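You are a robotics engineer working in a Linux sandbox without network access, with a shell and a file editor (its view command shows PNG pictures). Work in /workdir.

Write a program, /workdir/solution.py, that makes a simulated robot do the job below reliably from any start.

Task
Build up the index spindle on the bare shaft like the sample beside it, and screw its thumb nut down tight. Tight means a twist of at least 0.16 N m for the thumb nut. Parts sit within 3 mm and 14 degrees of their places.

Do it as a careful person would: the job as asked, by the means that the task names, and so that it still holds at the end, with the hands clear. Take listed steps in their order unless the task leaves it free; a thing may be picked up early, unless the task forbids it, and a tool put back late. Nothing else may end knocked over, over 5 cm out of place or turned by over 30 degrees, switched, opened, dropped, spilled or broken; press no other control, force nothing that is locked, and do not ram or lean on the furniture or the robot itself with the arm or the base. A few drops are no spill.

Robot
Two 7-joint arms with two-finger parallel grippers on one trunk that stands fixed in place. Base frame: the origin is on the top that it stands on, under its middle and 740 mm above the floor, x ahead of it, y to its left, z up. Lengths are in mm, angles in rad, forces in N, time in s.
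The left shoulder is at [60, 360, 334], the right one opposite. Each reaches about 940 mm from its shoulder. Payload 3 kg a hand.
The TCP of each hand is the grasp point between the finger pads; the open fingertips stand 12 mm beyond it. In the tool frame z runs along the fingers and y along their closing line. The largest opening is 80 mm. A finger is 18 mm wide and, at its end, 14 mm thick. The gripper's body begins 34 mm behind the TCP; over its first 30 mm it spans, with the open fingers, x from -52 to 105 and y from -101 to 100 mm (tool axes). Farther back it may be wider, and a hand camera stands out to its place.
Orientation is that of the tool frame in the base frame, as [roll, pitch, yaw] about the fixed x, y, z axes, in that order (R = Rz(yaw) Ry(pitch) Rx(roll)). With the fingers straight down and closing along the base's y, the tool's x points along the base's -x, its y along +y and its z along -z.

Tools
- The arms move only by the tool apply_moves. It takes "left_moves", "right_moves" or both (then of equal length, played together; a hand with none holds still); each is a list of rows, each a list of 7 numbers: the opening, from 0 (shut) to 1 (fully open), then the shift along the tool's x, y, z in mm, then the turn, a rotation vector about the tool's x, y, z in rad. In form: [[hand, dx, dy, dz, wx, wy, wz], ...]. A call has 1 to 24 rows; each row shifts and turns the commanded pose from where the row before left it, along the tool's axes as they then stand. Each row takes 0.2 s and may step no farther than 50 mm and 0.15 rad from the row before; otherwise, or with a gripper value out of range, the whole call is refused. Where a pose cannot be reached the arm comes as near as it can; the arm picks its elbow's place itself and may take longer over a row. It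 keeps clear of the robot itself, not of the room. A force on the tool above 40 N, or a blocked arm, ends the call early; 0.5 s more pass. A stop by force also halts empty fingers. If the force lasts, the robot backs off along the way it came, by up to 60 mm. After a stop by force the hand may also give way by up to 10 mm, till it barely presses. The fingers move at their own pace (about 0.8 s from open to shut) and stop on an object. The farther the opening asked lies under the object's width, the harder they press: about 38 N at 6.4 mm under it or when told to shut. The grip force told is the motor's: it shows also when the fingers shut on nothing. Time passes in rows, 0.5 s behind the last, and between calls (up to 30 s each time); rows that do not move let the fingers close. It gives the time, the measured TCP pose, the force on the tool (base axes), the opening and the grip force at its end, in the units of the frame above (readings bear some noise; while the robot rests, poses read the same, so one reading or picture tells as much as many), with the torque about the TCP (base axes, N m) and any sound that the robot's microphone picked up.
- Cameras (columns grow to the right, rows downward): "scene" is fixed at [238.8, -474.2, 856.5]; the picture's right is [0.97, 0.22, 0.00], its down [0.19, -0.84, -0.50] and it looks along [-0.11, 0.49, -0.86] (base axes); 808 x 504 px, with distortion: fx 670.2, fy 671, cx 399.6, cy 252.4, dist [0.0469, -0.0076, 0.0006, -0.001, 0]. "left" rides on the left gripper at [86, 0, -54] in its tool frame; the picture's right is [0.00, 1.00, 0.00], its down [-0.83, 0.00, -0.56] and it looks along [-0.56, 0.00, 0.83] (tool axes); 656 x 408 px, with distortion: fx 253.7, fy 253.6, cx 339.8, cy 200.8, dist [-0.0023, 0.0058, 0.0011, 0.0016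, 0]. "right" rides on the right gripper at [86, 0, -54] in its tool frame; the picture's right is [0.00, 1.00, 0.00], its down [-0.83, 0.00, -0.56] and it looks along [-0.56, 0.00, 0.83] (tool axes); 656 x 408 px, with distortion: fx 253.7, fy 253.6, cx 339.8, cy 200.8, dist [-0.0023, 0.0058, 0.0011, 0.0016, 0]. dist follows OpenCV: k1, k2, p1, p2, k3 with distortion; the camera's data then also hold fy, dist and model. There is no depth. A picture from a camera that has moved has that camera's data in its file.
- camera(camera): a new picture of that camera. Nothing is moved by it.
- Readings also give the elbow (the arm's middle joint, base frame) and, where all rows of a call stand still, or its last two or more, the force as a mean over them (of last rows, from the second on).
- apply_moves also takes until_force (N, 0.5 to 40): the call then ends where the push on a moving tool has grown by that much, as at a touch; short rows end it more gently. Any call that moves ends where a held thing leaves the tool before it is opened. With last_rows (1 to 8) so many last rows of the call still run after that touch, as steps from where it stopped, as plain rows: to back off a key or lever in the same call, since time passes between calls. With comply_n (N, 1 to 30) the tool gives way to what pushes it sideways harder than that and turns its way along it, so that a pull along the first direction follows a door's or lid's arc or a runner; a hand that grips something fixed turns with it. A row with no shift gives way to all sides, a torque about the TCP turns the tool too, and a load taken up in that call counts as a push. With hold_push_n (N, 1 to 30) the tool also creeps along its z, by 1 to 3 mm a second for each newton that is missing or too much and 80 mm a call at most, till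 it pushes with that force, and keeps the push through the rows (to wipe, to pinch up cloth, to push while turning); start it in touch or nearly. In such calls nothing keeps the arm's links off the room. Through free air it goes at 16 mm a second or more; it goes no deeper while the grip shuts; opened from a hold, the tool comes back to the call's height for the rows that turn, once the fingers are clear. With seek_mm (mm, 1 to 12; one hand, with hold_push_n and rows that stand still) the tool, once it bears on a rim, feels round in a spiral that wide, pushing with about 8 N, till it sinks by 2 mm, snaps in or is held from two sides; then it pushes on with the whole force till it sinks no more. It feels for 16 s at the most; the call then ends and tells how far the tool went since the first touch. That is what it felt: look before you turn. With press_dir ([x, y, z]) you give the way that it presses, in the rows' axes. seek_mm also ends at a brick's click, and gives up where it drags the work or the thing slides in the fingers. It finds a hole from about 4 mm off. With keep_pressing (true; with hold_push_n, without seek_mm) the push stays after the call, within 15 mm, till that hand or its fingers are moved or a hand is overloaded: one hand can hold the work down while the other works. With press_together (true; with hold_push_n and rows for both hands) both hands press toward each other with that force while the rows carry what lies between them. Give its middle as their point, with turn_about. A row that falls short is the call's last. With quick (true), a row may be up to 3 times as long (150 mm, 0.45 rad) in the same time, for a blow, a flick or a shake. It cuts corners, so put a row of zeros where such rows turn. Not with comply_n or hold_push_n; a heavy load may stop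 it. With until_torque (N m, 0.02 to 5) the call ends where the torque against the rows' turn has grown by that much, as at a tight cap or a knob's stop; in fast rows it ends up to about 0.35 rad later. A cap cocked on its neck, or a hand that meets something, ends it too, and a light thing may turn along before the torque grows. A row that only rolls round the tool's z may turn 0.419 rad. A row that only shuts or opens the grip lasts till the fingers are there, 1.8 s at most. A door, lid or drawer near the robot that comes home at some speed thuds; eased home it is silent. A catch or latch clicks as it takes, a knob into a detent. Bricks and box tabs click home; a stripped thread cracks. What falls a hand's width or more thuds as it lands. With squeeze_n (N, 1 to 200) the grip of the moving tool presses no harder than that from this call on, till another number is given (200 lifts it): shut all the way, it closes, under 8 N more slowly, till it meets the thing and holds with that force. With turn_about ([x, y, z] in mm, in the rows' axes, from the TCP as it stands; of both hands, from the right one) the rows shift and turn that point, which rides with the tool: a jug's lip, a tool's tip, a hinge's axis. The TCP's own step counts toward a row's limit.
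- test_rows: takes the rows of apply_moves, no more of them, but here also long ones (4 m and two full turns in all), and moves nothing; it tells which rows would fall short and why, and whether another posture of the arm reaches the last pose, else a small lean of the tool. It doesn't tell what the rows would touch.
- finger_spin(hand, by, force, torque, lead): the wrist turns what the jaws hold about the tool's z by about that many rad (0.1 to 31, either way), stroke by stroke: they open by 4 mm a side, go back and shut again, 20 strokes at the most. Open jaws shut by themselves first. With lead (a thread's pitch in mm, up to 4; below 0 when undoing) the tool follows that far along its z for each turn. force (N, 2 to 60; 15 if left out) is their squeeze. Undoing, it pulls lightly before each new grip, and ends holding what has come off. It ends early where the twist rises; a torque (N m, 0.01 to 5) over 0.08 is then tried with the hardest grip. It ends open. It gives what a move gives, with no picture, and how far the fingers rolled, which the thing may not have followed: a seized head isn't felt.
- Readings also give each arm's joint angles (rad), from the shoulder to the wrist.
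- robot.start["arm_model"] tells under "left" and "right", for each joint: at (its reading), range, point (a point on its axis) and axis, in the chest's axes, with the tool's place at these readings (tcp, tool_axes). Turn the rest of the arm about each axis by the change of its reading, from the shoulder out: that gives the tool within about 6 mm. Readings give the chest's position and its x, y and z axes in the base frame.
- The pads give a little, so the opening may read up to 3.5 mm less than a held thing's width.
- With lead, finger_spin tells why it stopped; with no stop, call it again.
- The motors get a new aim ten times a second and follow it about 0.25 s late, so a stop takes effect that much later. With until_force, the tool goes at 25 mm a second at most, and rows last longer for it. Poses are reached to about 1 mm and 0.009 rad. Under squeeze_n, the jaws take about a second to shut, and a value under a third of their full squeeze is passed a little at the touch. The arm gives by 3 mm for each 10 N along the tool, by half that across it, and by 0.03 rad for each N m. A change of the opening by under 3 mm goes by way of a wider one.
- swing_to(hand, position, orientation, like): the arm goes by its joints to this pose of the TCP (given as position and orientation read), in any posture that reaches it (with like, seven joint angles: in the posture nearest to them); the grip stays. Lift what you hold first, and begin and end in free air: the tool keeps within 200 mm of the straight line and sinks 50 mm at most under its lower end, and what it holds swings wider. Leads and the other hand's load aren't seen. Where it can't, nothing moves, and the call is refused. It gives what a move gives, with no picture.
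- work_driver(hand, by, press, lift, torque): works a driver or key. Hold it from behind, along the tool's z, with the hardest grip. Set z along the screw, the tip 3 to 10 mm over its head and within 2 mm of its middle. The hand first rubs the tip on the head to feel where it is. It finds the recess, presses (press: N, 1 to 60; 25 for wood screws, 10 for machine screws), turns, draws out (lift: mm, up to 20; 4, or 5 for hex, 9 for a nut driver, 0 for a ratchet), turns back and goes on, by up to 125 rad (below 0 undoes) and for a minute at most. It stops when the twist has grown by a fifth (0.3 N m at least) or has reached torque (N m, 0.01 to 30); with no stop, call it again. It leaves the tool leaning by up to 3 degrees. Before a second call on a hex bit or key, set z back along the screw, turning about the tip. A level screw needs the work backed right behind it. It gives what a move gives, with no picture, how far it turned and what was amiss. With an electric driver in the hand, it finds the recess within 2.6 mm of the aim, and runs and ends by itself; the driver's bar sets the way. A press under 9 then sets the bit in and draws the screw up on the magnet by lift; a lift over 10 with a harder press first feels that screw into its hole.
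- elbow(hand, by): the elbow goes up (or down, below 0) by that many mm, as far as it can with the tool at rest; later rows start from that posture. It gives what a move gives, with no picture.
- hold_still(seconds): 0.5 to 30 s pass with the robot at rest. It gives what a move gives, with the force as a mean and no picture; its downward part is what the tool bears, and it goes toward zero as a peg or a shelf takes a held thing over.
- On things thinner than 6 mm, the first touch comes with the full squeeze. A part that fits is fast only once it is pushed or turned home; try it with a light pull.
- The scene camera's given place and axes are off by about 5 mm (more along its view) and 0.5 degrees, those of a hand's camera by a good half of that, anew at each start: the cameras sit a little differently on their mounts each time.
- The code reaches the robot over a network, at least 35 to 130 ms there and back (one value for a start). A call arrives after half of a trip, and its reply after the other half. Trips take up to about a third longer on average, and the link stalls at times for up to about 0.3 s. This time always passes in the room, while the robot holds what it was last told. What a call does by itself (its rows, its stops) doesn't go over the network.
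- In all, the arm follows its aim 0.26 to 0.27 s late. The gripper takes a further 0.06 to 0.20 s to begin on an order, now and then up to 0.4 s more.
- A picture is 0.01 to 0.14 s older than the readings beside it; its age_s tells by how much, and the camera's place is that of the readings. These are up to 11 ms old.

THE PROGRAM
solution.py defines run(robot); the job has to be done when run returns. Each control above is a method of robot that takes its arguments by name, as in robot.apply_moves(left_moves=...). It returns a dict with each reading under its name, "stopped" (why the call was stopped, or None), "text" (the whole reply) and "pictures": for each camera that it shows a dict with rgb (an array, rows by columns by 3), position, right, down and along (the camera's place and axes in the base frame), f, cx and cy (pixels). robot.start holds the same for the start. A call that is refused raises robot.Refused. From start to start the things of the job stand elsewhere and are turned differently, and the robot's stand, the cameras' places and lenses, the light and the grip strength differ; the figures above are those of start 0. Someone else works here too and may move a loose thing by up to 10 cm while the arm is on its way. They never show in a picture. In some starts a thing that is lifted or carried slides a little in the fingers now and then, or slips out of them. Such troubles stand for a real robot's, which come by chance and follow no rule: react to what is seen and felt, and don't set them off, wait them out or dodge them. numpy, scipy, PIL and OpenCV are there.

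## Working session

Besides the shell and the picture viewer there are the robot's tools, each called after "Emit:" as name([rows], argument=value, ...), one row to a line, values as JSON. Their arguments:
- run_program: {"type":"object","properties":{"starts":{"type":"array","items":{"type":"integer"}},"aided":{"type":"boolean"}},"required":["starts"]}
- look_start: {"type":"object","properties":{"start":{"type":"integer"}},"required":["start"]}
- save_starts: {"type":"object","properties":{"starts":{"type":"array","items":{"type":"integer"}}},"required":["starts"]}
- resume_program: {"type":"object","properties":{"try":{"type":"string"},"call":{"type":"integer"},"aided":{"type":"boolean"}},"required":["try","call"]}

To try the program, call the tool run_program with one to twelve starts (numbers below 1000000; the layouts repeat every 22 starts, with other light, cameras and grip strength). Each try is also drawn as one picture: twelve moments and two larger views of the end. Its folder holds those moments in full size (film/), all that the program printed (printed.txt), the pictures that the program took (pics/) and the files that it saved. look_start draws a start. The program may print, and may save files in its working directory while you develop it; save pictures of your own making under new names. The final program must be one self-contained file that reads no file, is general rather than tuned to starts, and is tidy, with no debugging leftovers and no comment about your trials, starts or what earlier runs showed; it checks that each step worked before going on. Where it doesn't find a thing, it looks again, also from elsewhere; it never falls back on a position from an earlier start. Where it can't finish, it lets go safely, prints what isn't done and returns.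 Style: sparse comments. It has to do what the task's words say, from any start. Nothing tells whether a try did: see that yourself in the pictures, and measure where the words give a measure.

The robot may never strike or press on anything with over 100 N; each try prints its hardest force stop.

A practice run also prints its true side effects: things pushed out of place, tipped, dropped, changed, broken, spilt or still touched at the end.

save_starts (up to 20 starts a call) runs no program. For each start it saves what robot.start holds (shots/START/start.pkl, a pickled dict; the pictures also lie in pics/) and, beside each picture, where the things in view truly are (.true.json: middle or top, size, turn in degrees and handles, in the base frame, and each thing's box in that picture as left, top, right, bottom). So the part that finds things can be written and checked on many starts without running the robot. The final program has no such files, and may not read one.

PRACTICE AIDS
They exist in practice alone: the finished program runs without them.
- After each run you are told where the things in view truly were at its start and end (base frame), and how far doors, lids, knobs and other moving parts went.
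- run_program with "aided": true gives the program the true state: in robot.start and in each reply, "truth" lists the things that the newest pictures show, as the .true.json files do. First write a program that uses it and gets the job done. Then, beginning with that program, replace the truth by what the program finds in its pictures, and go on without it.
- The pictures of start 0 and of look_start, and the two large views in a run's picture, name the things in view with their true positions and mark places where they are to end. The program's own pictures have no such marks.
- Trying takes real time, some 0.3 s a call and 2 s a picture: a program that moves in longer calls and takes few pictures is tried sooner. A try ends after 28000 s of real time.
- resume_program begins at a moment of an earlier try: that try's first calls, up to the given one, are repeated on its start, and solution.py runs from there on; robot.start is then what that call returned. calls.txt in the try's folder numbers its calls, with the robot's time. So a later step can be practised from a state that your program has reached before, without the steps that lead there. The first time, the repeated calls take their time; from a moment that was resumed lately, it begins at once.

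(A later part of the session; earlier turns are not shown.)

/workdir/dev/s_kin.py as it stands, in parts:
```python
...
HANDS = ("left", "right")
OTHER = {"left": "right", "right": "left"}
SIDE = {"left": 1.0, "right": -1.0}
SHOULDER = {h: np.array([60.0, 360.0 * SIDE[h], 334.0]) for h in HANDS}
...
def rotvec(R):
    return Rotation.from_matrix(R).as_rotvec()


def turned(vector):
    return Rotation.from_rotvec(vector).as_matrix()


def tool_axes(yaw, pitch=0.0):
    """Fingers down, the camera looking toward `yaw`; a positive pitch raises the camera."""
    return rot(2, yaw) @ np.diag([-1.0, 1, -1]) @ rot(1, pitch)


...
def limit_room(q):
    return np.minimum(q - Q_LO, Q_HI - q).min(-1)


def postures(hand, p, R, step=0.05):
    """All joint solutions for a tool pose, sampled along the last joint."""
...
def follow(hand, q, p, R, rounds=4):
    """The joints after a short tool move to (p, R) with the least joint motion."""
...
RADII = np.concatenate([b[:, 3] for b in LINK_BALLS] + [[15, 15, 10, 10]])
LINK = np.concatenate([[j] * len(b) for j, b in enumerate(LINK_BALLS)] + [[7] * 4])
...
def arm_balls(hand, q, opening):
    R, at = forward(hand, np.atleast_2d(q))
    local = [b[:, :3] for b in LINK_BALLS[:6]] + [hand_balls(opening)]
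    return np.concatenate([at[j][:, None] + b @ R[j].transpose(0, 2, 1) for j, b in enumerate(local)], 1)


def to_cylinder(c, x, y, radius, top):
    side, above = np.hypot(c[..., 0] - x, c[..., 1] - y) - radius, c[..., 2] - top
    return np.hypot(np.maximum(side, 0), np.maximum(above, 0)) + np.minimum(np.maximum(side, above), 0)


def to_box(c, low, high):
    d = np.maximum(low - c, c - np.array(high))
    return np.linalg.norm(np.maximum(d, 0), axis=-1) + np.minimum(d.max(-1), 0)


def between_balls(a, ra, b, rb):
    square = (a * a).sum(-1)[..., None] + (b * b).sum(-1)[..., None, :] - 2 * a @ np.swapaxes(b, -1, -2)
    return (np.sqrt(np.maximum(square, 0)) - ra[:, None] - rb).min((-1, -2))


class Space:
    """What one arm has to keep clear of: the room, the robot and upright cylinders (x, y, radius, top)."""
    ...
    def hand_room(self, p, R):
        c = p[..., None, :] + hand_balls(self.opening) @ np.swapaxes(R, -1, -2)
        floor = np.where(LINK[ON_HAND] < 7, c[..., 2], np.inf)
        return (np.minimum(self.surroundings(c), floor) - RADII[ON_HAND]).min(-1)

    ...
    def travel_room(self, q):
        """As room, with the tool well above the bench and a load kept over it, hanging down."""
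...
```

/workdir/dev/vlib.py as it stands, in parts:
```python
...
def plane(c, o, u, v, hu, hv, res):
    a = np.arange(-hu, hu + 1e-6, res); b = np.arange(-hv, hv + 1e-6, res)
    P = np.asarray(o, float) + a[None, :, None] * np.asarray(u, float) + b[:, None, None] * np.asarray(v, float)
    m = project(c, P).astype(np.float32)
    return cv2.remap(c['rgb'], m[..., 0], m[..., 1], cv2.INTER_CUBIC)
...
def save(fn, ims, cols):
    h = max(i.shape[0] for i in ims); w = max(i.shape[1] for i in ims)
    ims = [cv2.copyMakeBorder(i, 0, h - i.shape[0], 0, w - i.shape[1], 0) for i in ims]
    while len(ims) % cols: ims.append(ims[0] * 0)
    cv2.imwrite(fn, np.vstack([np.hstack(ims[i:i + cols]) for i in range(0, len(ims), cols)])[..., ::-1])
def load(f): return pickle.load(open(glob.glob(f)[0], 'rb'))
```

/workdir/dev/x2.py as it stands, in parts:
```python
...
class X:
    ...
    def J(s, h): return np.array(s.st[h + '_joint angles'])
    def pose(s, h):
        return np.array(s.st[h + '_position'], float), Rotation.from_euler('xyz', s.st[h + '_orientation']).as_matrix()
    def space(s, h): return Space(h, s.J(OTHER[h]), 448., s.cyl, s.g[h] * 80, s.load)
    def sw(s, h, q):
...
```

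View /workdir/pics/a.png

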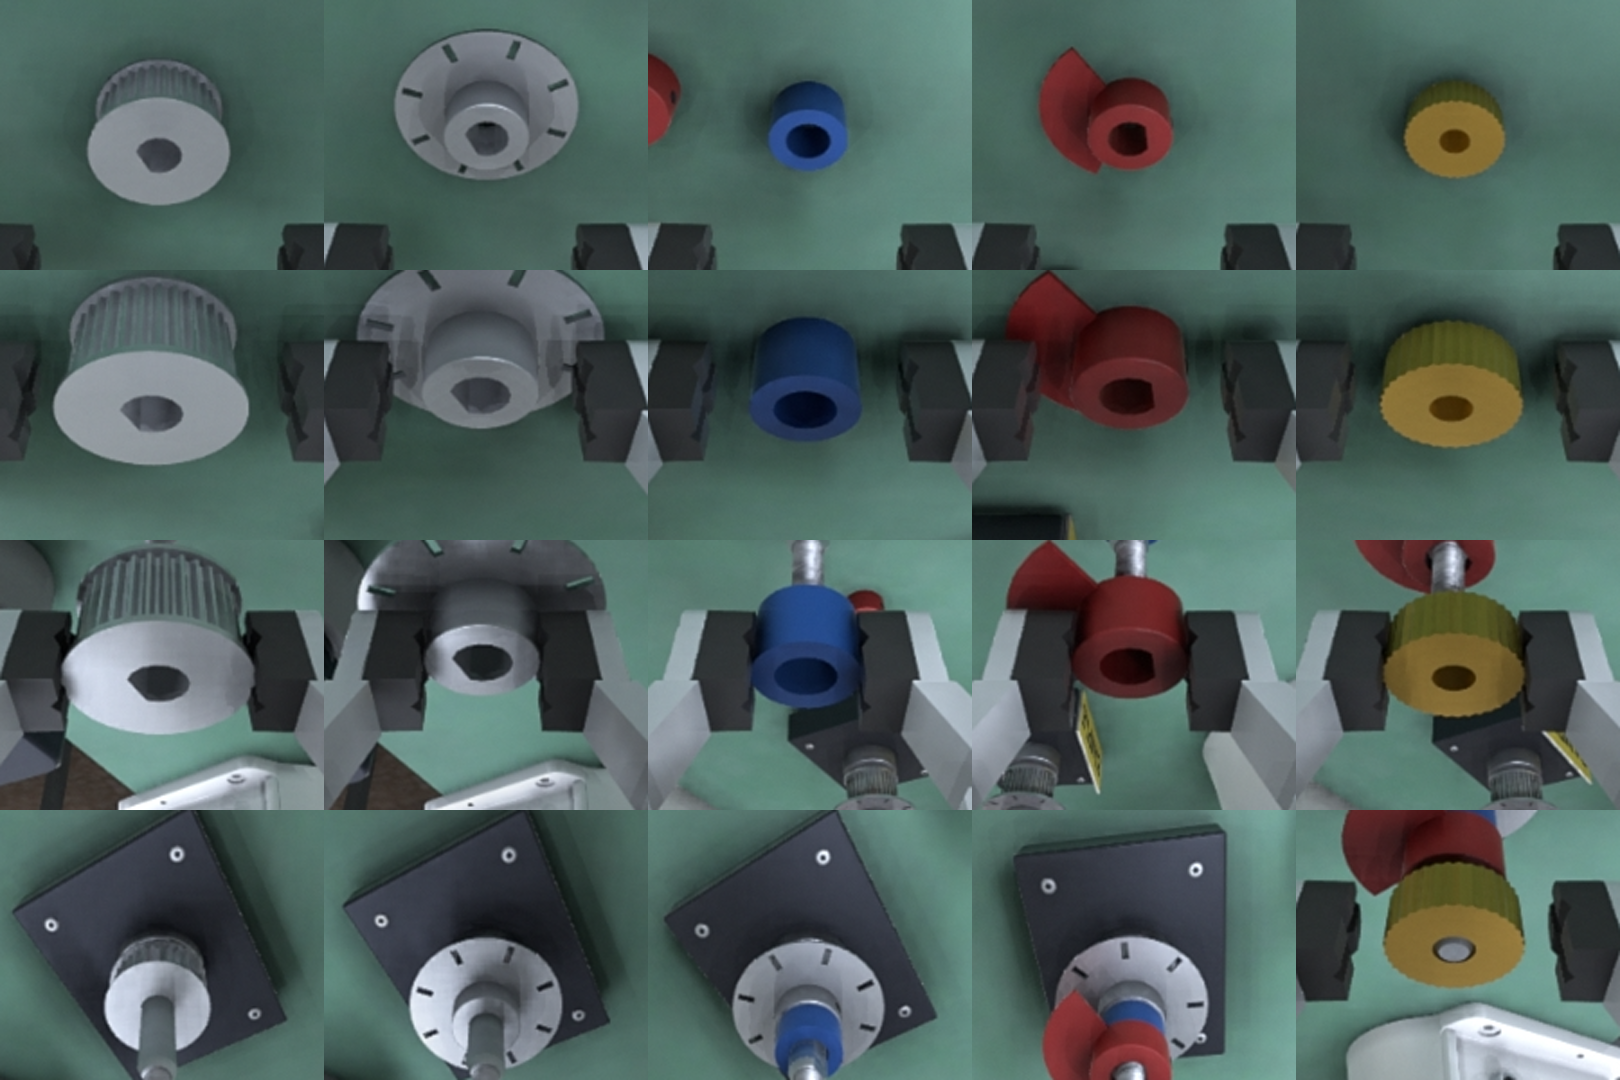

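```bash
cd /workdir/dev; python -c "
from vlib import *
import json
ims=[]
for i in range(40):
  s=pickle.load(open(f'../shots/{i}/start.pkl','rb')); by=json.load(open(f'../shots/{i}/pics/000_scene.true.json'))['things'][-1]['centre'][1]
  c=s['pictures']['scene']; o=np.array([265,255+by,65.]); d=o-c['position']; u=np.cross(d,[0,0,1]); u/=np.linalg.norm(u); v=np.cross(d,u); v/=np.linalg.norm(v)
  im=plane(c,o,u,v,55,70,.7); cv2.putText(im,f'{i}',(2,14),0,.5,(255,255,0),1); ims.append(im)
save('../pics/a.png',ims,10)
"
```

```text
(no output)
```

View /workdir/pics/a.png

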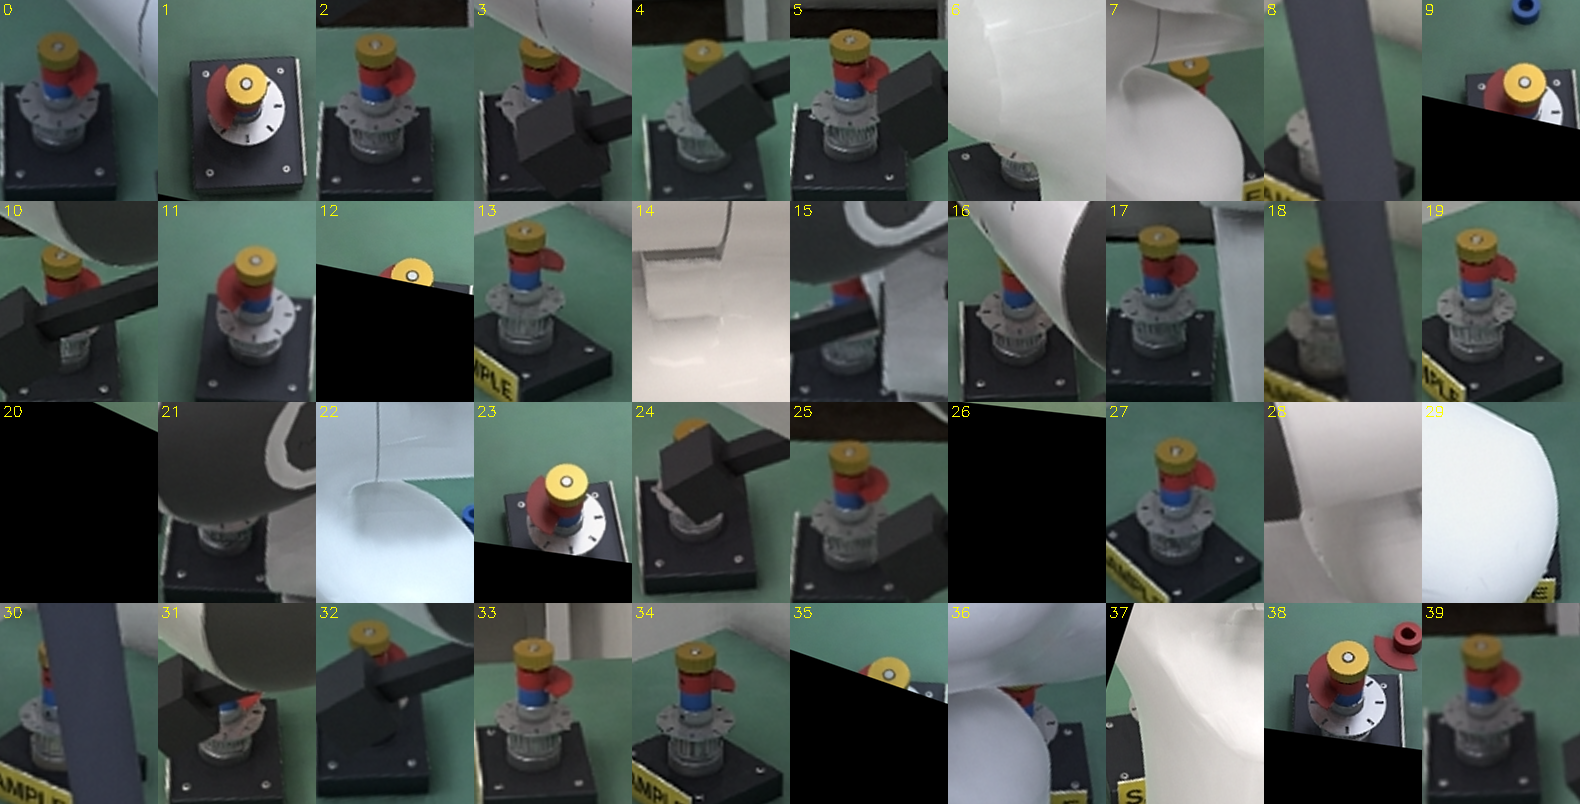

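```bash
cd /workdir/dev
cat > s_reach.py <<'EOF'

def plain_postures(hand, p, R, step=0.05):
    """Solutions with neither the upper arm nor the wrist twisted round, thinned out."""
    q = postures(hand, p, R, step / 3)
    q = q[(abs(q[:, 2]) < 2.1) & (abs(q[:, 4]) < 1.9) & (q[:, 0] > -1.0) & (limit_room(q) > 0.04)]
    return q[np.unique(np.round(q[:, [0, 2, 4]] / (4 * step)), axis=0, return_index=True)[1]]


def best_column(space, p, R, top):
    """The best posture for going straight down from the height `top` to p: (merit, joints at the top)."""
    points = np.linspace(p, [p[0], p[1], top], int((top - p[2]) / 18) + 2)
    if space.hand_room(points, R).min() < 1:
        return -np.inf, None
    q = plain_postures(space.hand, p, R)
    if not len(q):
        return -np.inf, None
    room, slack, twist = np.inf, np.inf, 0
    for point in points:
        q = follow(space.hand, q, point, R, 2)
        room, slack = np.minimum(room, space.room(q)), np.minimum(slack, limit_room(q))
        twist = np.maximum(twist, np.maximum(abs(q[:, 2]) - 1.2, 0) + np.maximum(abs(q[:, 4]) - 1.0, 0))
    merit = np.minimum(room, 15) + 0.2 * np.minimum(room, 45) + 50 * np.minimum(slack, 0.25) - 8 * twist
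    merit[(room < 1) | (slack < 0.05)] = -np.inf
    return merit.max(), q[merit.argmax()]

EOF
cat > t_reach.py <<'EOF'
exec(open('s_kin.py').read()); exec(open('s_reach.py').read())
import json, time
np.set_printoptions(suppress=True, precision=2, linewidth=200)
PARK = np.array([-1.57, 0, 0, 1.75, 0, 1.39, 0])
RAD = dict(pulley=(19.5, 20), disc=(28, 14), spacer=(11, 14), flag=(28, 14), nut=(14, 14)); W = dict(pulley=38, disc=24, spacer=22, flag=24, nut=28)
def fixed(by): return [(155, by, 28, 112), (268, by + 255, 30, 114), (268, by + 255, 64, 26)] + [(155 + a, by + b, 22, 20) for a in (-22, 22) for b in (-32, 0, 32)]
ch = lambda m: ' ' if m == -np.inf else str(int(np.clip(m / 4, 0, 9)))
for by in (0, 50, 100):
    for h in HANDS:
        sp = Space(h, PARK, 448, fixed(by)[1:], 50)
        print(by, h[0], '|' + ''.join(ch(best_column(sp, np.array([155., by, 83]), tool_axes(y), 150)[0]) for y in np.radians(np.arange(-180, 180, 10))) + '|')
for i in range(22):
    T = json.load(open(f'../shots/{i if i != 18 else 18}/pics/000_scene.true.json'))['things']; by = T[-1]['centre'][1]
    P = {}
    for t in T[:-1]:
        n = t['name'].split()[-1]; c = np.array(t['centre'])
        if n == 'flag': a = np.radians(t['yaw'] - 90); c[:2] += 8 * np.array([np.cos(a), np.sin(a)])
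        P[n] = c
    for n in list(P):
        c = P.pop(n); cyl = fixed(by) + [(v[0], v[1], *RAD[k]) for k, v in P.items()]
        out = []; t0 = time.time()
        for pitch, top in ((0, 130), (0, 70), (.3, 70), (-.3, 70)):
            L = []
            for h in HANDS:
                sp = Space(h, PARK, 448, cyl, W[n] + 14)
                L.append(''.join(ch(best_column(sp, np.array([c[0], c[1], 20 if n == 'pulley' else 16]), tool_axes(y, pitch), top)[0]) for y in np.radians(np.arange(-180, 180, 10))))
            out.append(f'{pitch:4} {top:3} L|{L[0]}| R|{L[1]}|')
            if max(''.join(L)) >= '7': break
        if len(out) > 1: print(i, n, c[:2], by, '%.1fs' % (time.time() - t0)); print('\n'.join(out))
EOF
time python t_reach.py
```

```text
0 l |778887544444577766666766533444578887|
0 r |777776533333565  3555676533333567777|
50 l |666666665422345666544455565422345666|
50 r |777778877644455   566667777644457787|
100 l |                                    |
100 r |8888888888877750 1578777788887777788|
0 pulley [  57. -216.] 0.0 3.2s
   0 130 L|     65433343                       | R|                                    |
   0  70 L|     65433343                       | R|                                    |
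 0.3  70 L|                      6654   463    | R|                      0        0    |
-0.3  70 L|    7777777773                      | R|    00       0                      |
0 spacer [285. 166.] 0.0 3.7s
   0 130 L|                         00   00    | R|                         43   34    |
   0  70 L|                         11   01    | R|                         43   34    |
 0.3  70 L|      2       3                     | R|      3       3                     |
-0.3  70 L|                        134666543   | R|                        346777653   |
1 nut [ 130. -229.] 0.0 2.7s
   0 130 L| 4666666666        3        3       | R|                                    |
   0  70 L| 4666666666        3        3       | R|                                    |
 0.3  70 L|                  4776443456773     | R|                  02        100     |
3 spacer [174. 244.] 100.0 2.9s
   0 130 L|                                    | R|                          333333333 |
   0  70 L|                                    | R|44       34       34      4444444444|
 0.3  70 L|       033                          | R|       46777776545766               |
3 flag [ 45.24 152.78] 100.0 4.4s
   0 130 L|                                    | R|11111      001010111110    01010    |
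   0  70 L|                                    | R|21211      012121212121    11111    |
 0.3  70 L|02               2                  | R|22         255431344      6777775442|
4 pulley [162. 201.] 100.0 1.9s
   0 130 L|                                    | R|    5655666644        56      56    |
   0  70 L|                                    | R|    5677666644        56      56    |
4 spacer [119. -11.] 100.0 1.0s
   0 130 L|                                    | R|                                    |
   0  70 L|                                    | R|                                    |
 0.3  70 L|            3         4             | R|            2         4             |
-0.3  70 L|                              3553  | R|                              2543  |
5 spacer [162. 255.] 0.0 1.0s
   0 130 L|                                    | R|                                    |
   0  70 L|                                    | R|                                    |
 0.3  70 L|                                    | R|               43                   |
-0.3  70 L|                                    | R|                                    |
5 flag [  3.66 185.66] 0.0 2.8s
   0 130 L|                                    | R|   233       242     1455655565542  |
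   0  70 L|                                    | R|   354       353     3577777777753  |
6 spacer [ 15. 212.] 100.0 0.5s
   0 130 L|                                    | R|                                    |
   0  70 L|                                    | R|                                    |
 0.3  70 L|                                    | R|     3                              |
-0.3  70 L|                                    | R|                       3            |
6 flag [ 70.17 215.66] 100.0 2.6s
   0 130 L|                                    | R|                        34333454    |
   0  70 L|                                    | R|                        343334545   |
 0.3  70 L|     00                             | R|     3343  34565                    |
-0.3  70 L|                       00       00  | R|                       34453 4  33  |
7 flag [ 54.04 160.16] 0.0 10.0s
   0 130 L|                                    | R|34343431   2323233434343433323232333|
   0  70 L|                                    | R|34343432   2333343434343434333333434|
 0.3  70 L| 43              0                  | R|53      3433346444477778775567777765|
8 disc [  73. -214.] 0.0 2.7s
   0 130 L|    665444454                       | R|                                    |
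   0  70 L|    665444454                       | R|                                    |
 0.3  70 L|                     66544  4573    | R|                     1              |
12 flag [106.53 133.61] 0.0 5.1s
   0 130 L|                                    | R|6555666666666663101035664 3643466544|
   0  70 L|                                    | R|6656777777777774111146764 4754577544|
13 pulley [  58. -102.] 0.0 2.8s
   0 130 L|                         56665554   | R|                                    |
   0  70 L|                         56665554   | R|                          0222220   |
 0.3  70 L|      4       544                   | R|                                    |
-0.3  70 L|                        57888887544 | R|                                  0 |
13 disc [ 201. -258.] 0.0 5.4s
   0 130 L|                                    | R|                                    |
   0  70 L|333333333333  333333    333333  3333| R|                                    |
 0.3  70 L|             367888887788888763   4 | R|              13           331      |
14 pulley [ 36. 140.] 50.0 9.4s
   0 130 L|                                    | R|                                    |
   0  70 L|                                    | R|                                    |
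 0.3  70 L|          03                        | R|          2553    2356677766777764  |
15 disc [ 202. -258.] 100.0 8.3s
   0 130 L|333333333333  3333      333     3333| R|                                    |
   0  70 L|444444444444  444444    444444  4444| R|                                    |
 0.3  70 L|             368888887788888863   4 | R|              13           332      |
15 spacer [ -2. 205.] 100.0 1.8s
   0 130 L|                                    | R|                        5655565     |
   0  70 L|                                    | R|                        6777776     |
18 flag [ 36.35 196.95] 0.0 2.8s
   0 130 L|                                    | R|                       355555554    |
   0  70 L|                                    | R|                       566666666    |
 0.3  70 L|                                    | R|    343   133441                    |
-0.3  70 L|                                30  | R|                      343222223453  |
18 nut [ -2. -85.] 0.0 0.3s
   0 130 L|                                    | R|                                    |
   0  70 L|                                    | R|                                    |
 0.3  70 L|                                    | R|                                    |
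-0.3  70 L|                                    | R|                                    |
19 pulley [ 22. 126.] 100.0 4.6s
   0 130 L|                                    | R|                                    |
   0  70 L|                                    | R|                                    |
 0.3  70 L|            1                       | R|            3       143  235566651  |
-0.3  70 L|                                    | R|    3  22   4651                    |
19 disc [112. -46.] 100.0 1.2s
   0 130 L|                                    | R|                                    |
   0  70 L|                                    | R|                                    |
 0.3  70 L|          5        55               | R|                   54               |
-0.3  70 L|345                         6543    | R|234                           21    |
20 spacer [68. 67.] 100.0 0.3s
   0 130 L|                                    | R|                                    |
   0  70 L|                                    | R|                                    |
 0.3  70 L|                                    | R|                                    |
-0.3  70 L|                                    | R|                                    |
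21 spacer [ 56. 228.] 100.0 1.6s
   0 130 L|                                    | R|                                    |
   0  70 L|                                    | R|                                    |
 0.3  70 L|                                    | R|            444                     |
-0.3  70 L|                        00    00    | R|                        354445454   |
real	8m9.627s
user	7m3.301s
sys	0m59.636s
```

```bash
cd /workdir/dev; cat > e7.py <<'EOF'
def run(robot):
    x = X(robot); x.cyl = [(155, 50, 8, 112), (155, 50, 64, 22), (265, 305, 64, 22), (265, 305, 30, 112)]
    rng = np.random.default_rng(1); out = []
    for h in HANDS:
        x.sw(OTHER[h], PARK); s = SIDE[h]
        for k in range(14):
            while True:
                p = rng.uniform([60, -170, 130], [220, 170, 150]); R = tool_axes(rng.uniform(-np.pi, np.pi))
                Q = plain_postures(h, p, R)
                if not len(Q): continue
                q = Q[rng.integers(len(Q))]
                if x.space(h).travel_room(q)[0] > 22 and x.sw(h, q): break
            p0, R0 = x.pose(h); q0 = x.J(h)
            for j in range(16):
                t = [np.array([60, -s * 330, 0]), np.array([0, 0, 0]), np.array([60, -s * 300, 0]), np.array([60, s * 300, 0])][j % 4] + rng.uniform([-100, -40, 10], [100, 40, 60])
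                R = turned(rng.normal(size=3) * [.15, .15, .3]) @ R0
                rows = x.rows(h, t, R, step=20, frm=(p0, R0))[:24]
                n = len(x.rows(h, t, R, step=20, frm=(p0, R0)))
                txt = robot.test_rows(**{h + '_moves': rows})['text']
                out.append((h, q0, x.J(OTHER[h]), p0, R0, t, R, n, txt))
    pickle.dump(out, open('probe.pkl', 'wb'))
EOF
cat s_kin.py s_reach.py x2.py e7.py > ../solution.py
```

```text
(no output)
```

Emit:
run_program(starts=[2], aided=true)

```text
start 2: the program ran to its end; ended at 234 s after 552 calls; force stops 0; side effects: none; picture: runs/012_start2/film.png
truly, at the start (base frame, mm): toothed pulley middle [221.0, -146.0, 10.0], turned 48.0 degrees; slotted disc middle [269.0, 90.0, 7.0], turned 66.0 degrees; shaft spacer middle [144.0, 191.0, 7.0], turned 148.0 degrees; sensor flag middle [201.0, 182.0, 7.0], turned -84.0 degrees; thumb nut middle [290.0, -41.0, 7.0], turned 3.0 degrees; spindle base middle [155.0, 50.0, 56.0], turned -90.0 degrees
truly, at the end (base frame, mm): toothed pulley middle [163.0, -129.0, 10.0], turned 39.0 degrees; slotted disc middle [269.0, 90.0, 7.0], turned 66.0 degrees; shaft spacer middle [144.0, 191.0, 7.0], turned 148.0 degrees; sensor flag middle [201.0, 182.0, 7.0], turned -84.0 degrees; thumb nut middle [290.0, -41.0, 7.0], turned 3.0 degrees; spindle base middle [155.0, 50.0, 56.0], turned -90.0 degrees
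.5 dq [ 0.04  0.   -0.03 -0.   -0.02 -0.    0.02] dp [-0.28 -0.77  0.3 ] None
  swing dqmax 0.58 dt 2.5 dq [ 0.04  0.02 -0.02  0.   -0.02 -0.02  0.03] dp [ 0.62 -0.35  0.49] None
  swing dqmax 0.70 dt 1.9 dq [ 0.06  0.01 -0.06 -0.   -0.01  0.    0.01] dp [ 0.54 -0.16 -0.09] None
plan right [ 2.67 -0.09 -1.5   2.66 -0.2   0.5   1.72] 5 1.0s
  swing dqmax 0.60 dt 1.6 dq [-0.03 -0.    0.04 -0.   -0.01  0.    0.01] dp [ 0.26 -0.06 -0.17] None
  swing dqmax 0.64 dt 1.9 dq [ 0.03  0.   -0.04  0.    0.01  0.   -0.01] dp [ 0.8  -0.59  0.53] None
  swing dqmax 0.56 dt 1.4 dq [-0.15  0.05  0.17  0.    0.11 -0.01 -0.08] dp [ 0.7  -0.44 -0.11] None
plan right [ 2.35 -0.62 -1.32  2.88 -1.01  0.73 -3.03] 3 0.2s
  swing dqmax 1.03 dt 3.3 dq [-0.09  0.03  0.1   0.    0.05 -0.01 -0.04] dp [ 0.29 -0.44  0.41] None
  swing dqmax 1.78 dt 3.2 dq [-0.03  0.03  0.03  0.01  0.04 -0.02 -0.03] dp [ 0.65 -0.49 -0.16] None
plan right [ 0.25 -0.52  1.08  2.96  0.85  0.62 -1.9 ] 5 0.4s
  swing dqmax 0.08 dt 0.9 dq [ 0.02  0.01 -0.03  0.   -0.03 -0.01  0.02] dp [ 0.51 -0.54  0.33] None
plan right [-0.67  0.71  1.66  2.78 -1.11  0.81 -1.76] 2 0.0s
plan right [-0.19  0.84  1.46  2.44 -1.1   0.97  1.17] 3 0.2s
  swing dqmax 2.82 dt 4.6 dq [ 0.01 -0.05 -0.01  0.    0.04 -0.04 -0.03] dp [-0.55 -0.07 -0.12] None
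plan right [-0.1   0.68  1.42  2.45 -0.97  0.85 -3.35] 2 0.0s
plan right [ 1.96 -0.39 -0.99  2.96 -0.72  0.51 -3.53] 3 0.7s
  swing dqmax 0.65 dt 1.7 dq [-0.26 -0.    0.27  0.    0.01 -0.01 -0.  ] dp [-0.49  0.03 -0.31] None
  swing dqmax 0.88 dt 2.1 dq [-0.04  0.    0.05  0.    0.02 -0.01 -0.01] dp [-0.58  0.27 -0.31] None
plan right [ 0.11 -0.69  1.19  2.99  1.04  0.75  0.5 ] 2 0.0s
plan right [ 0.09  0.93  1.34  2.19 -1.12  1.05  0.07] 4 0.9s
  swing dqmax 0.59 dt 3.5 dq [ 0.03  0.04 -0.04  0.01 -0.04 -0.03  0.03] dp [-0.35 -0.69 -0.09] None
  swing dqmax 0.64 dt 1.8 dq [ 0.03  0.02 -0.03  0.   -0.02 -0.    0.02] dp [-0.32  0.12  0.37] None
  swing dqmax 0.71 dt 1.6 dq [ 0.01 -0.04 -0.02  0.    0.04 -0.04 -0.02] dp [-0.57  0.46 -0.19] None
plan right [ 1.78 -0.28 -0.53  2.92 -0.3   0.48 -0.3 ] 4 0.5s
plan right [ 1.37 -0.29 -0.3   2.96 -0.19  0.46 -1.5 ] 2 0.0s
plan right [ 0.56 -0.32  0.74  2.97  0.5   0.46 -0.16] 2 0.0s
plan right [ 2.27 -0.54 -1.34  2.82 -0.92  0.68 -1.43] 2 0.0s
  swing dqmax 0.70 dt 1.8 dq [-0.03  0.01  0.04  0.    0.03 -0.01 -0.03] dp [ 0.2  -0.2  -0.64] None
  swing dqmax 0.72 dt 1.9 dq [-0.02  0.04  0.03  0.01  0.04 -0.03 -0.03] dp [-0.39 -0.01 -0.26] None
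```

```bash
cd /workdir/dev; cat > t_probe.py <<'EOF'
exec(open('s_kin.py').read())
import pickle,re,collections
np.set_printoptions(suppress=True, precision=0, linewidth=200)
out=pickle.load(open('../runs/012_start2/probe.pkl','rb'))
def parts(h,q,oq):
    c=arm_balls(h,q,80)[0]; o=arm_balls(OTHER[h],oq,80)[0]; cam=np.zeros(len(c),bool); i=np.flatnonzero(LINK==6)[0]; cam[i+4:i+7]=True
    m=(LINK>=1)&~cam; far=(LINK>=4)&~cam; near=LINK<=1
    def base(k): x,y,z=SHOULDER[k]; return np.minimum.reduce([to_cylinder(c, x - 4, y, 76, 75), to_box(c, [x - 155, y - 95, -50], [x + 30, y + 95, 16]), to_box(c, [x - 140, y - 80, -50], [x + 20, y + 80, 75]),to_cylinder(c,x,y,58,z)])-RADII
    return dict(pole=(to_cylinder(c,0,0,20,2000)-RADII)[m].min(), plate=(to_box(c,[-105,-29,88],[72,29,111])-RADII)[m].min(), foot=(to_cylinder(c,0,0,51,50)-RADII)[m].min(),
      other=min(base(OTHER[h])[m].min(),between_balls(c[m],RADII[m],o,RADII)), own=min(base(h)[far].min(),between_balls(c[far],RADII[far],c[near],RADII[near])))
S=collections.defaultdict(list); passed=collections.defaultdict(list)
for h,q0,oq,p0,R0,t,R,n,txt in out:
    m=re.search(r'\(row (\d+): (.*?); short by ([\d.]+)',txt); w=rotvec(R0.T@R)
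    f=(int(m[1])/n-float(m[3])/np.linalg.norm(t-p0)) if m else min(n,24)/n
    q=q0
    for s in np.linspace(0,f,30): q=follow(h,q,p0+s*(t-p0),R0@turned(s*w),2)
    if limit_room(q)<-0.03: S['lim'].append(0); continue
    d=parts(h,q,oq); S[m[2] if m else 'ok'].append(list(d.values()))
for k,v in S.items():
    if k=='lim': print(k,len(v)); continue
    v=np.array(v); print(k,len(v),'min',v.min(0))
    if 'meet' in k:
        j=0 if 'body' in k else 3 if 'other' in k else 4; print(np.sort(v[:,j]))
EOF
python t_probe.py
```

```text
the arm would meet the robot's body 293 min [-74. -36.   0.  10. -30.]
[-74. -69. -69. -68. -68. -67. -67. -66. -66. -65. -65. -62. -58. -56. -55. -55. -55. -54. -54. -53. -51. -49. -48. -47. -47. -44. -44. -44. -44. -43. -42. -42. -40. -40. -40. -39. -38. -38. -37.
 -35. -35. -34. -33. -32. -32. -32. -31. -31. -29. -28. -28. -28. -27. -25. -23. -22. -22. -22. -20. -20. -20. -20. -19. -19. -18. -18. -16. -16. -15. -15. -14. -14. -14. -14. -13. -13. -13. -13.
 -13. -13. -13. -13. -13. -13. -13. -13. -12. -12. -12. -12. -12. -12. -12. -12. -12. -11. -11. -11. -11. -11. -11. -10.  -9.  -9.  -9.  -9.  -9.  -9.  -9.  -8.  -8.  -8.  -8.  -8.  -8.  -7.  -7.
  -7.  -7.  -6.  -5.  -5.  -5.  -5.  -4.  -4.  -4.  -3.  -3.  -2.  -2.  -1.  -0.   0.   2.   3.   3.   5.   5.   6.   7.   8.   8.   9.  10.  10.  11.  12.  12.  15.  15.  16.  16.  18.  19.  22.
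  22.  23.  24.  24.  24.  24.  25.  26.  28.  28.  29.  29.  29.  30.  30.  31.  31.  33.  37.  38.  40.  40.  41.  43.  43.  44.  46.  47.  47.  50.  50.  51.  51.  52.  52.  52.  53.  53.  54.
  54.  54.  55.  55.  57.  58.  58.  59.  59.  61.  61.  62.  62.  62.  62.  63.  63.  63.  64.  66.  67.  67.  68.  69.  69.  70.  70.  70.  72.  72.  73.  73.  75.  75.  76.  76.  76.  76.  77.
  77.  78.  78.  78.  78.  81.  83.  86.  87.  87.  89.  90.  90.  91.  92.  93.  94.  96.  98.  99.  99. 100. 102. 102. 103. 104. 105. 106. 107. 107. 108. 109. 110. 114. 115. 115. 116. 120. 126.
 128. 130. 131. 131. 132. 133. 134. 136. 139. 139. 144. 147. 148. 148. 155. 159. 163. 173. 179. 179.]
ok 7 min [-40. -36.  -4. 147.  33.]
the arm would meet the other arm 6 min [ 14.  88. 117.   7. 207.]
[ 7. 10. 11. 12. 13. 18.]
joint 4 at its end (1 is at the shoulder) 13 min [-14. -13.  33. 262. -51.]
lim 125
joint 4, 7 at its end (1 is at the shoulder) 1 min [ 30.  21.  42. 321.  33.]
joint 1 at its end (1 is at the shoulder) 3 min [-13. -13.  34. 233.  22.]
```

```bash
cd /workdir; ls; ls dev; ls runs; wc -l dev/*.py
```

```text
dev
pics
runs
shots
solution.py
start0
crop.py
e1.py
e2.py
e3.py
e4.py
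e5.py
e6.py
e7.py
kin0.py
kin1.py
mont.py
ov.py
s_kin.py
s_reach.py
t_probe.py
t_reach.py
vlib.py
x2.py
xlib.py
003_start13
004_start0
005_start2
005_start9
006_start0
007_start0
008_start0
009_start0
010_start2
011_start2
012_start2
   11 dev/crop.py
   21 dev/e1.py
   24 dev/e2.py
   20 dev/e3.py
   22 dev/e4.py
   32 dev/e5.py
   21 dev/e6.py
   21 dev/e7.py
   16 dev/kin0.py
   76 dev/kin1.py
    8 dev/mont.py
   21 dev/ov.py
  261 dev/s_kin.py
   25 dev/s_reach.py
   23 dev/t_probe.py
   29 dev/t_reach.py
   28 dev/vlib.py
   56 dev/x2.py
   40 dev/xlib.py
  755 total
```

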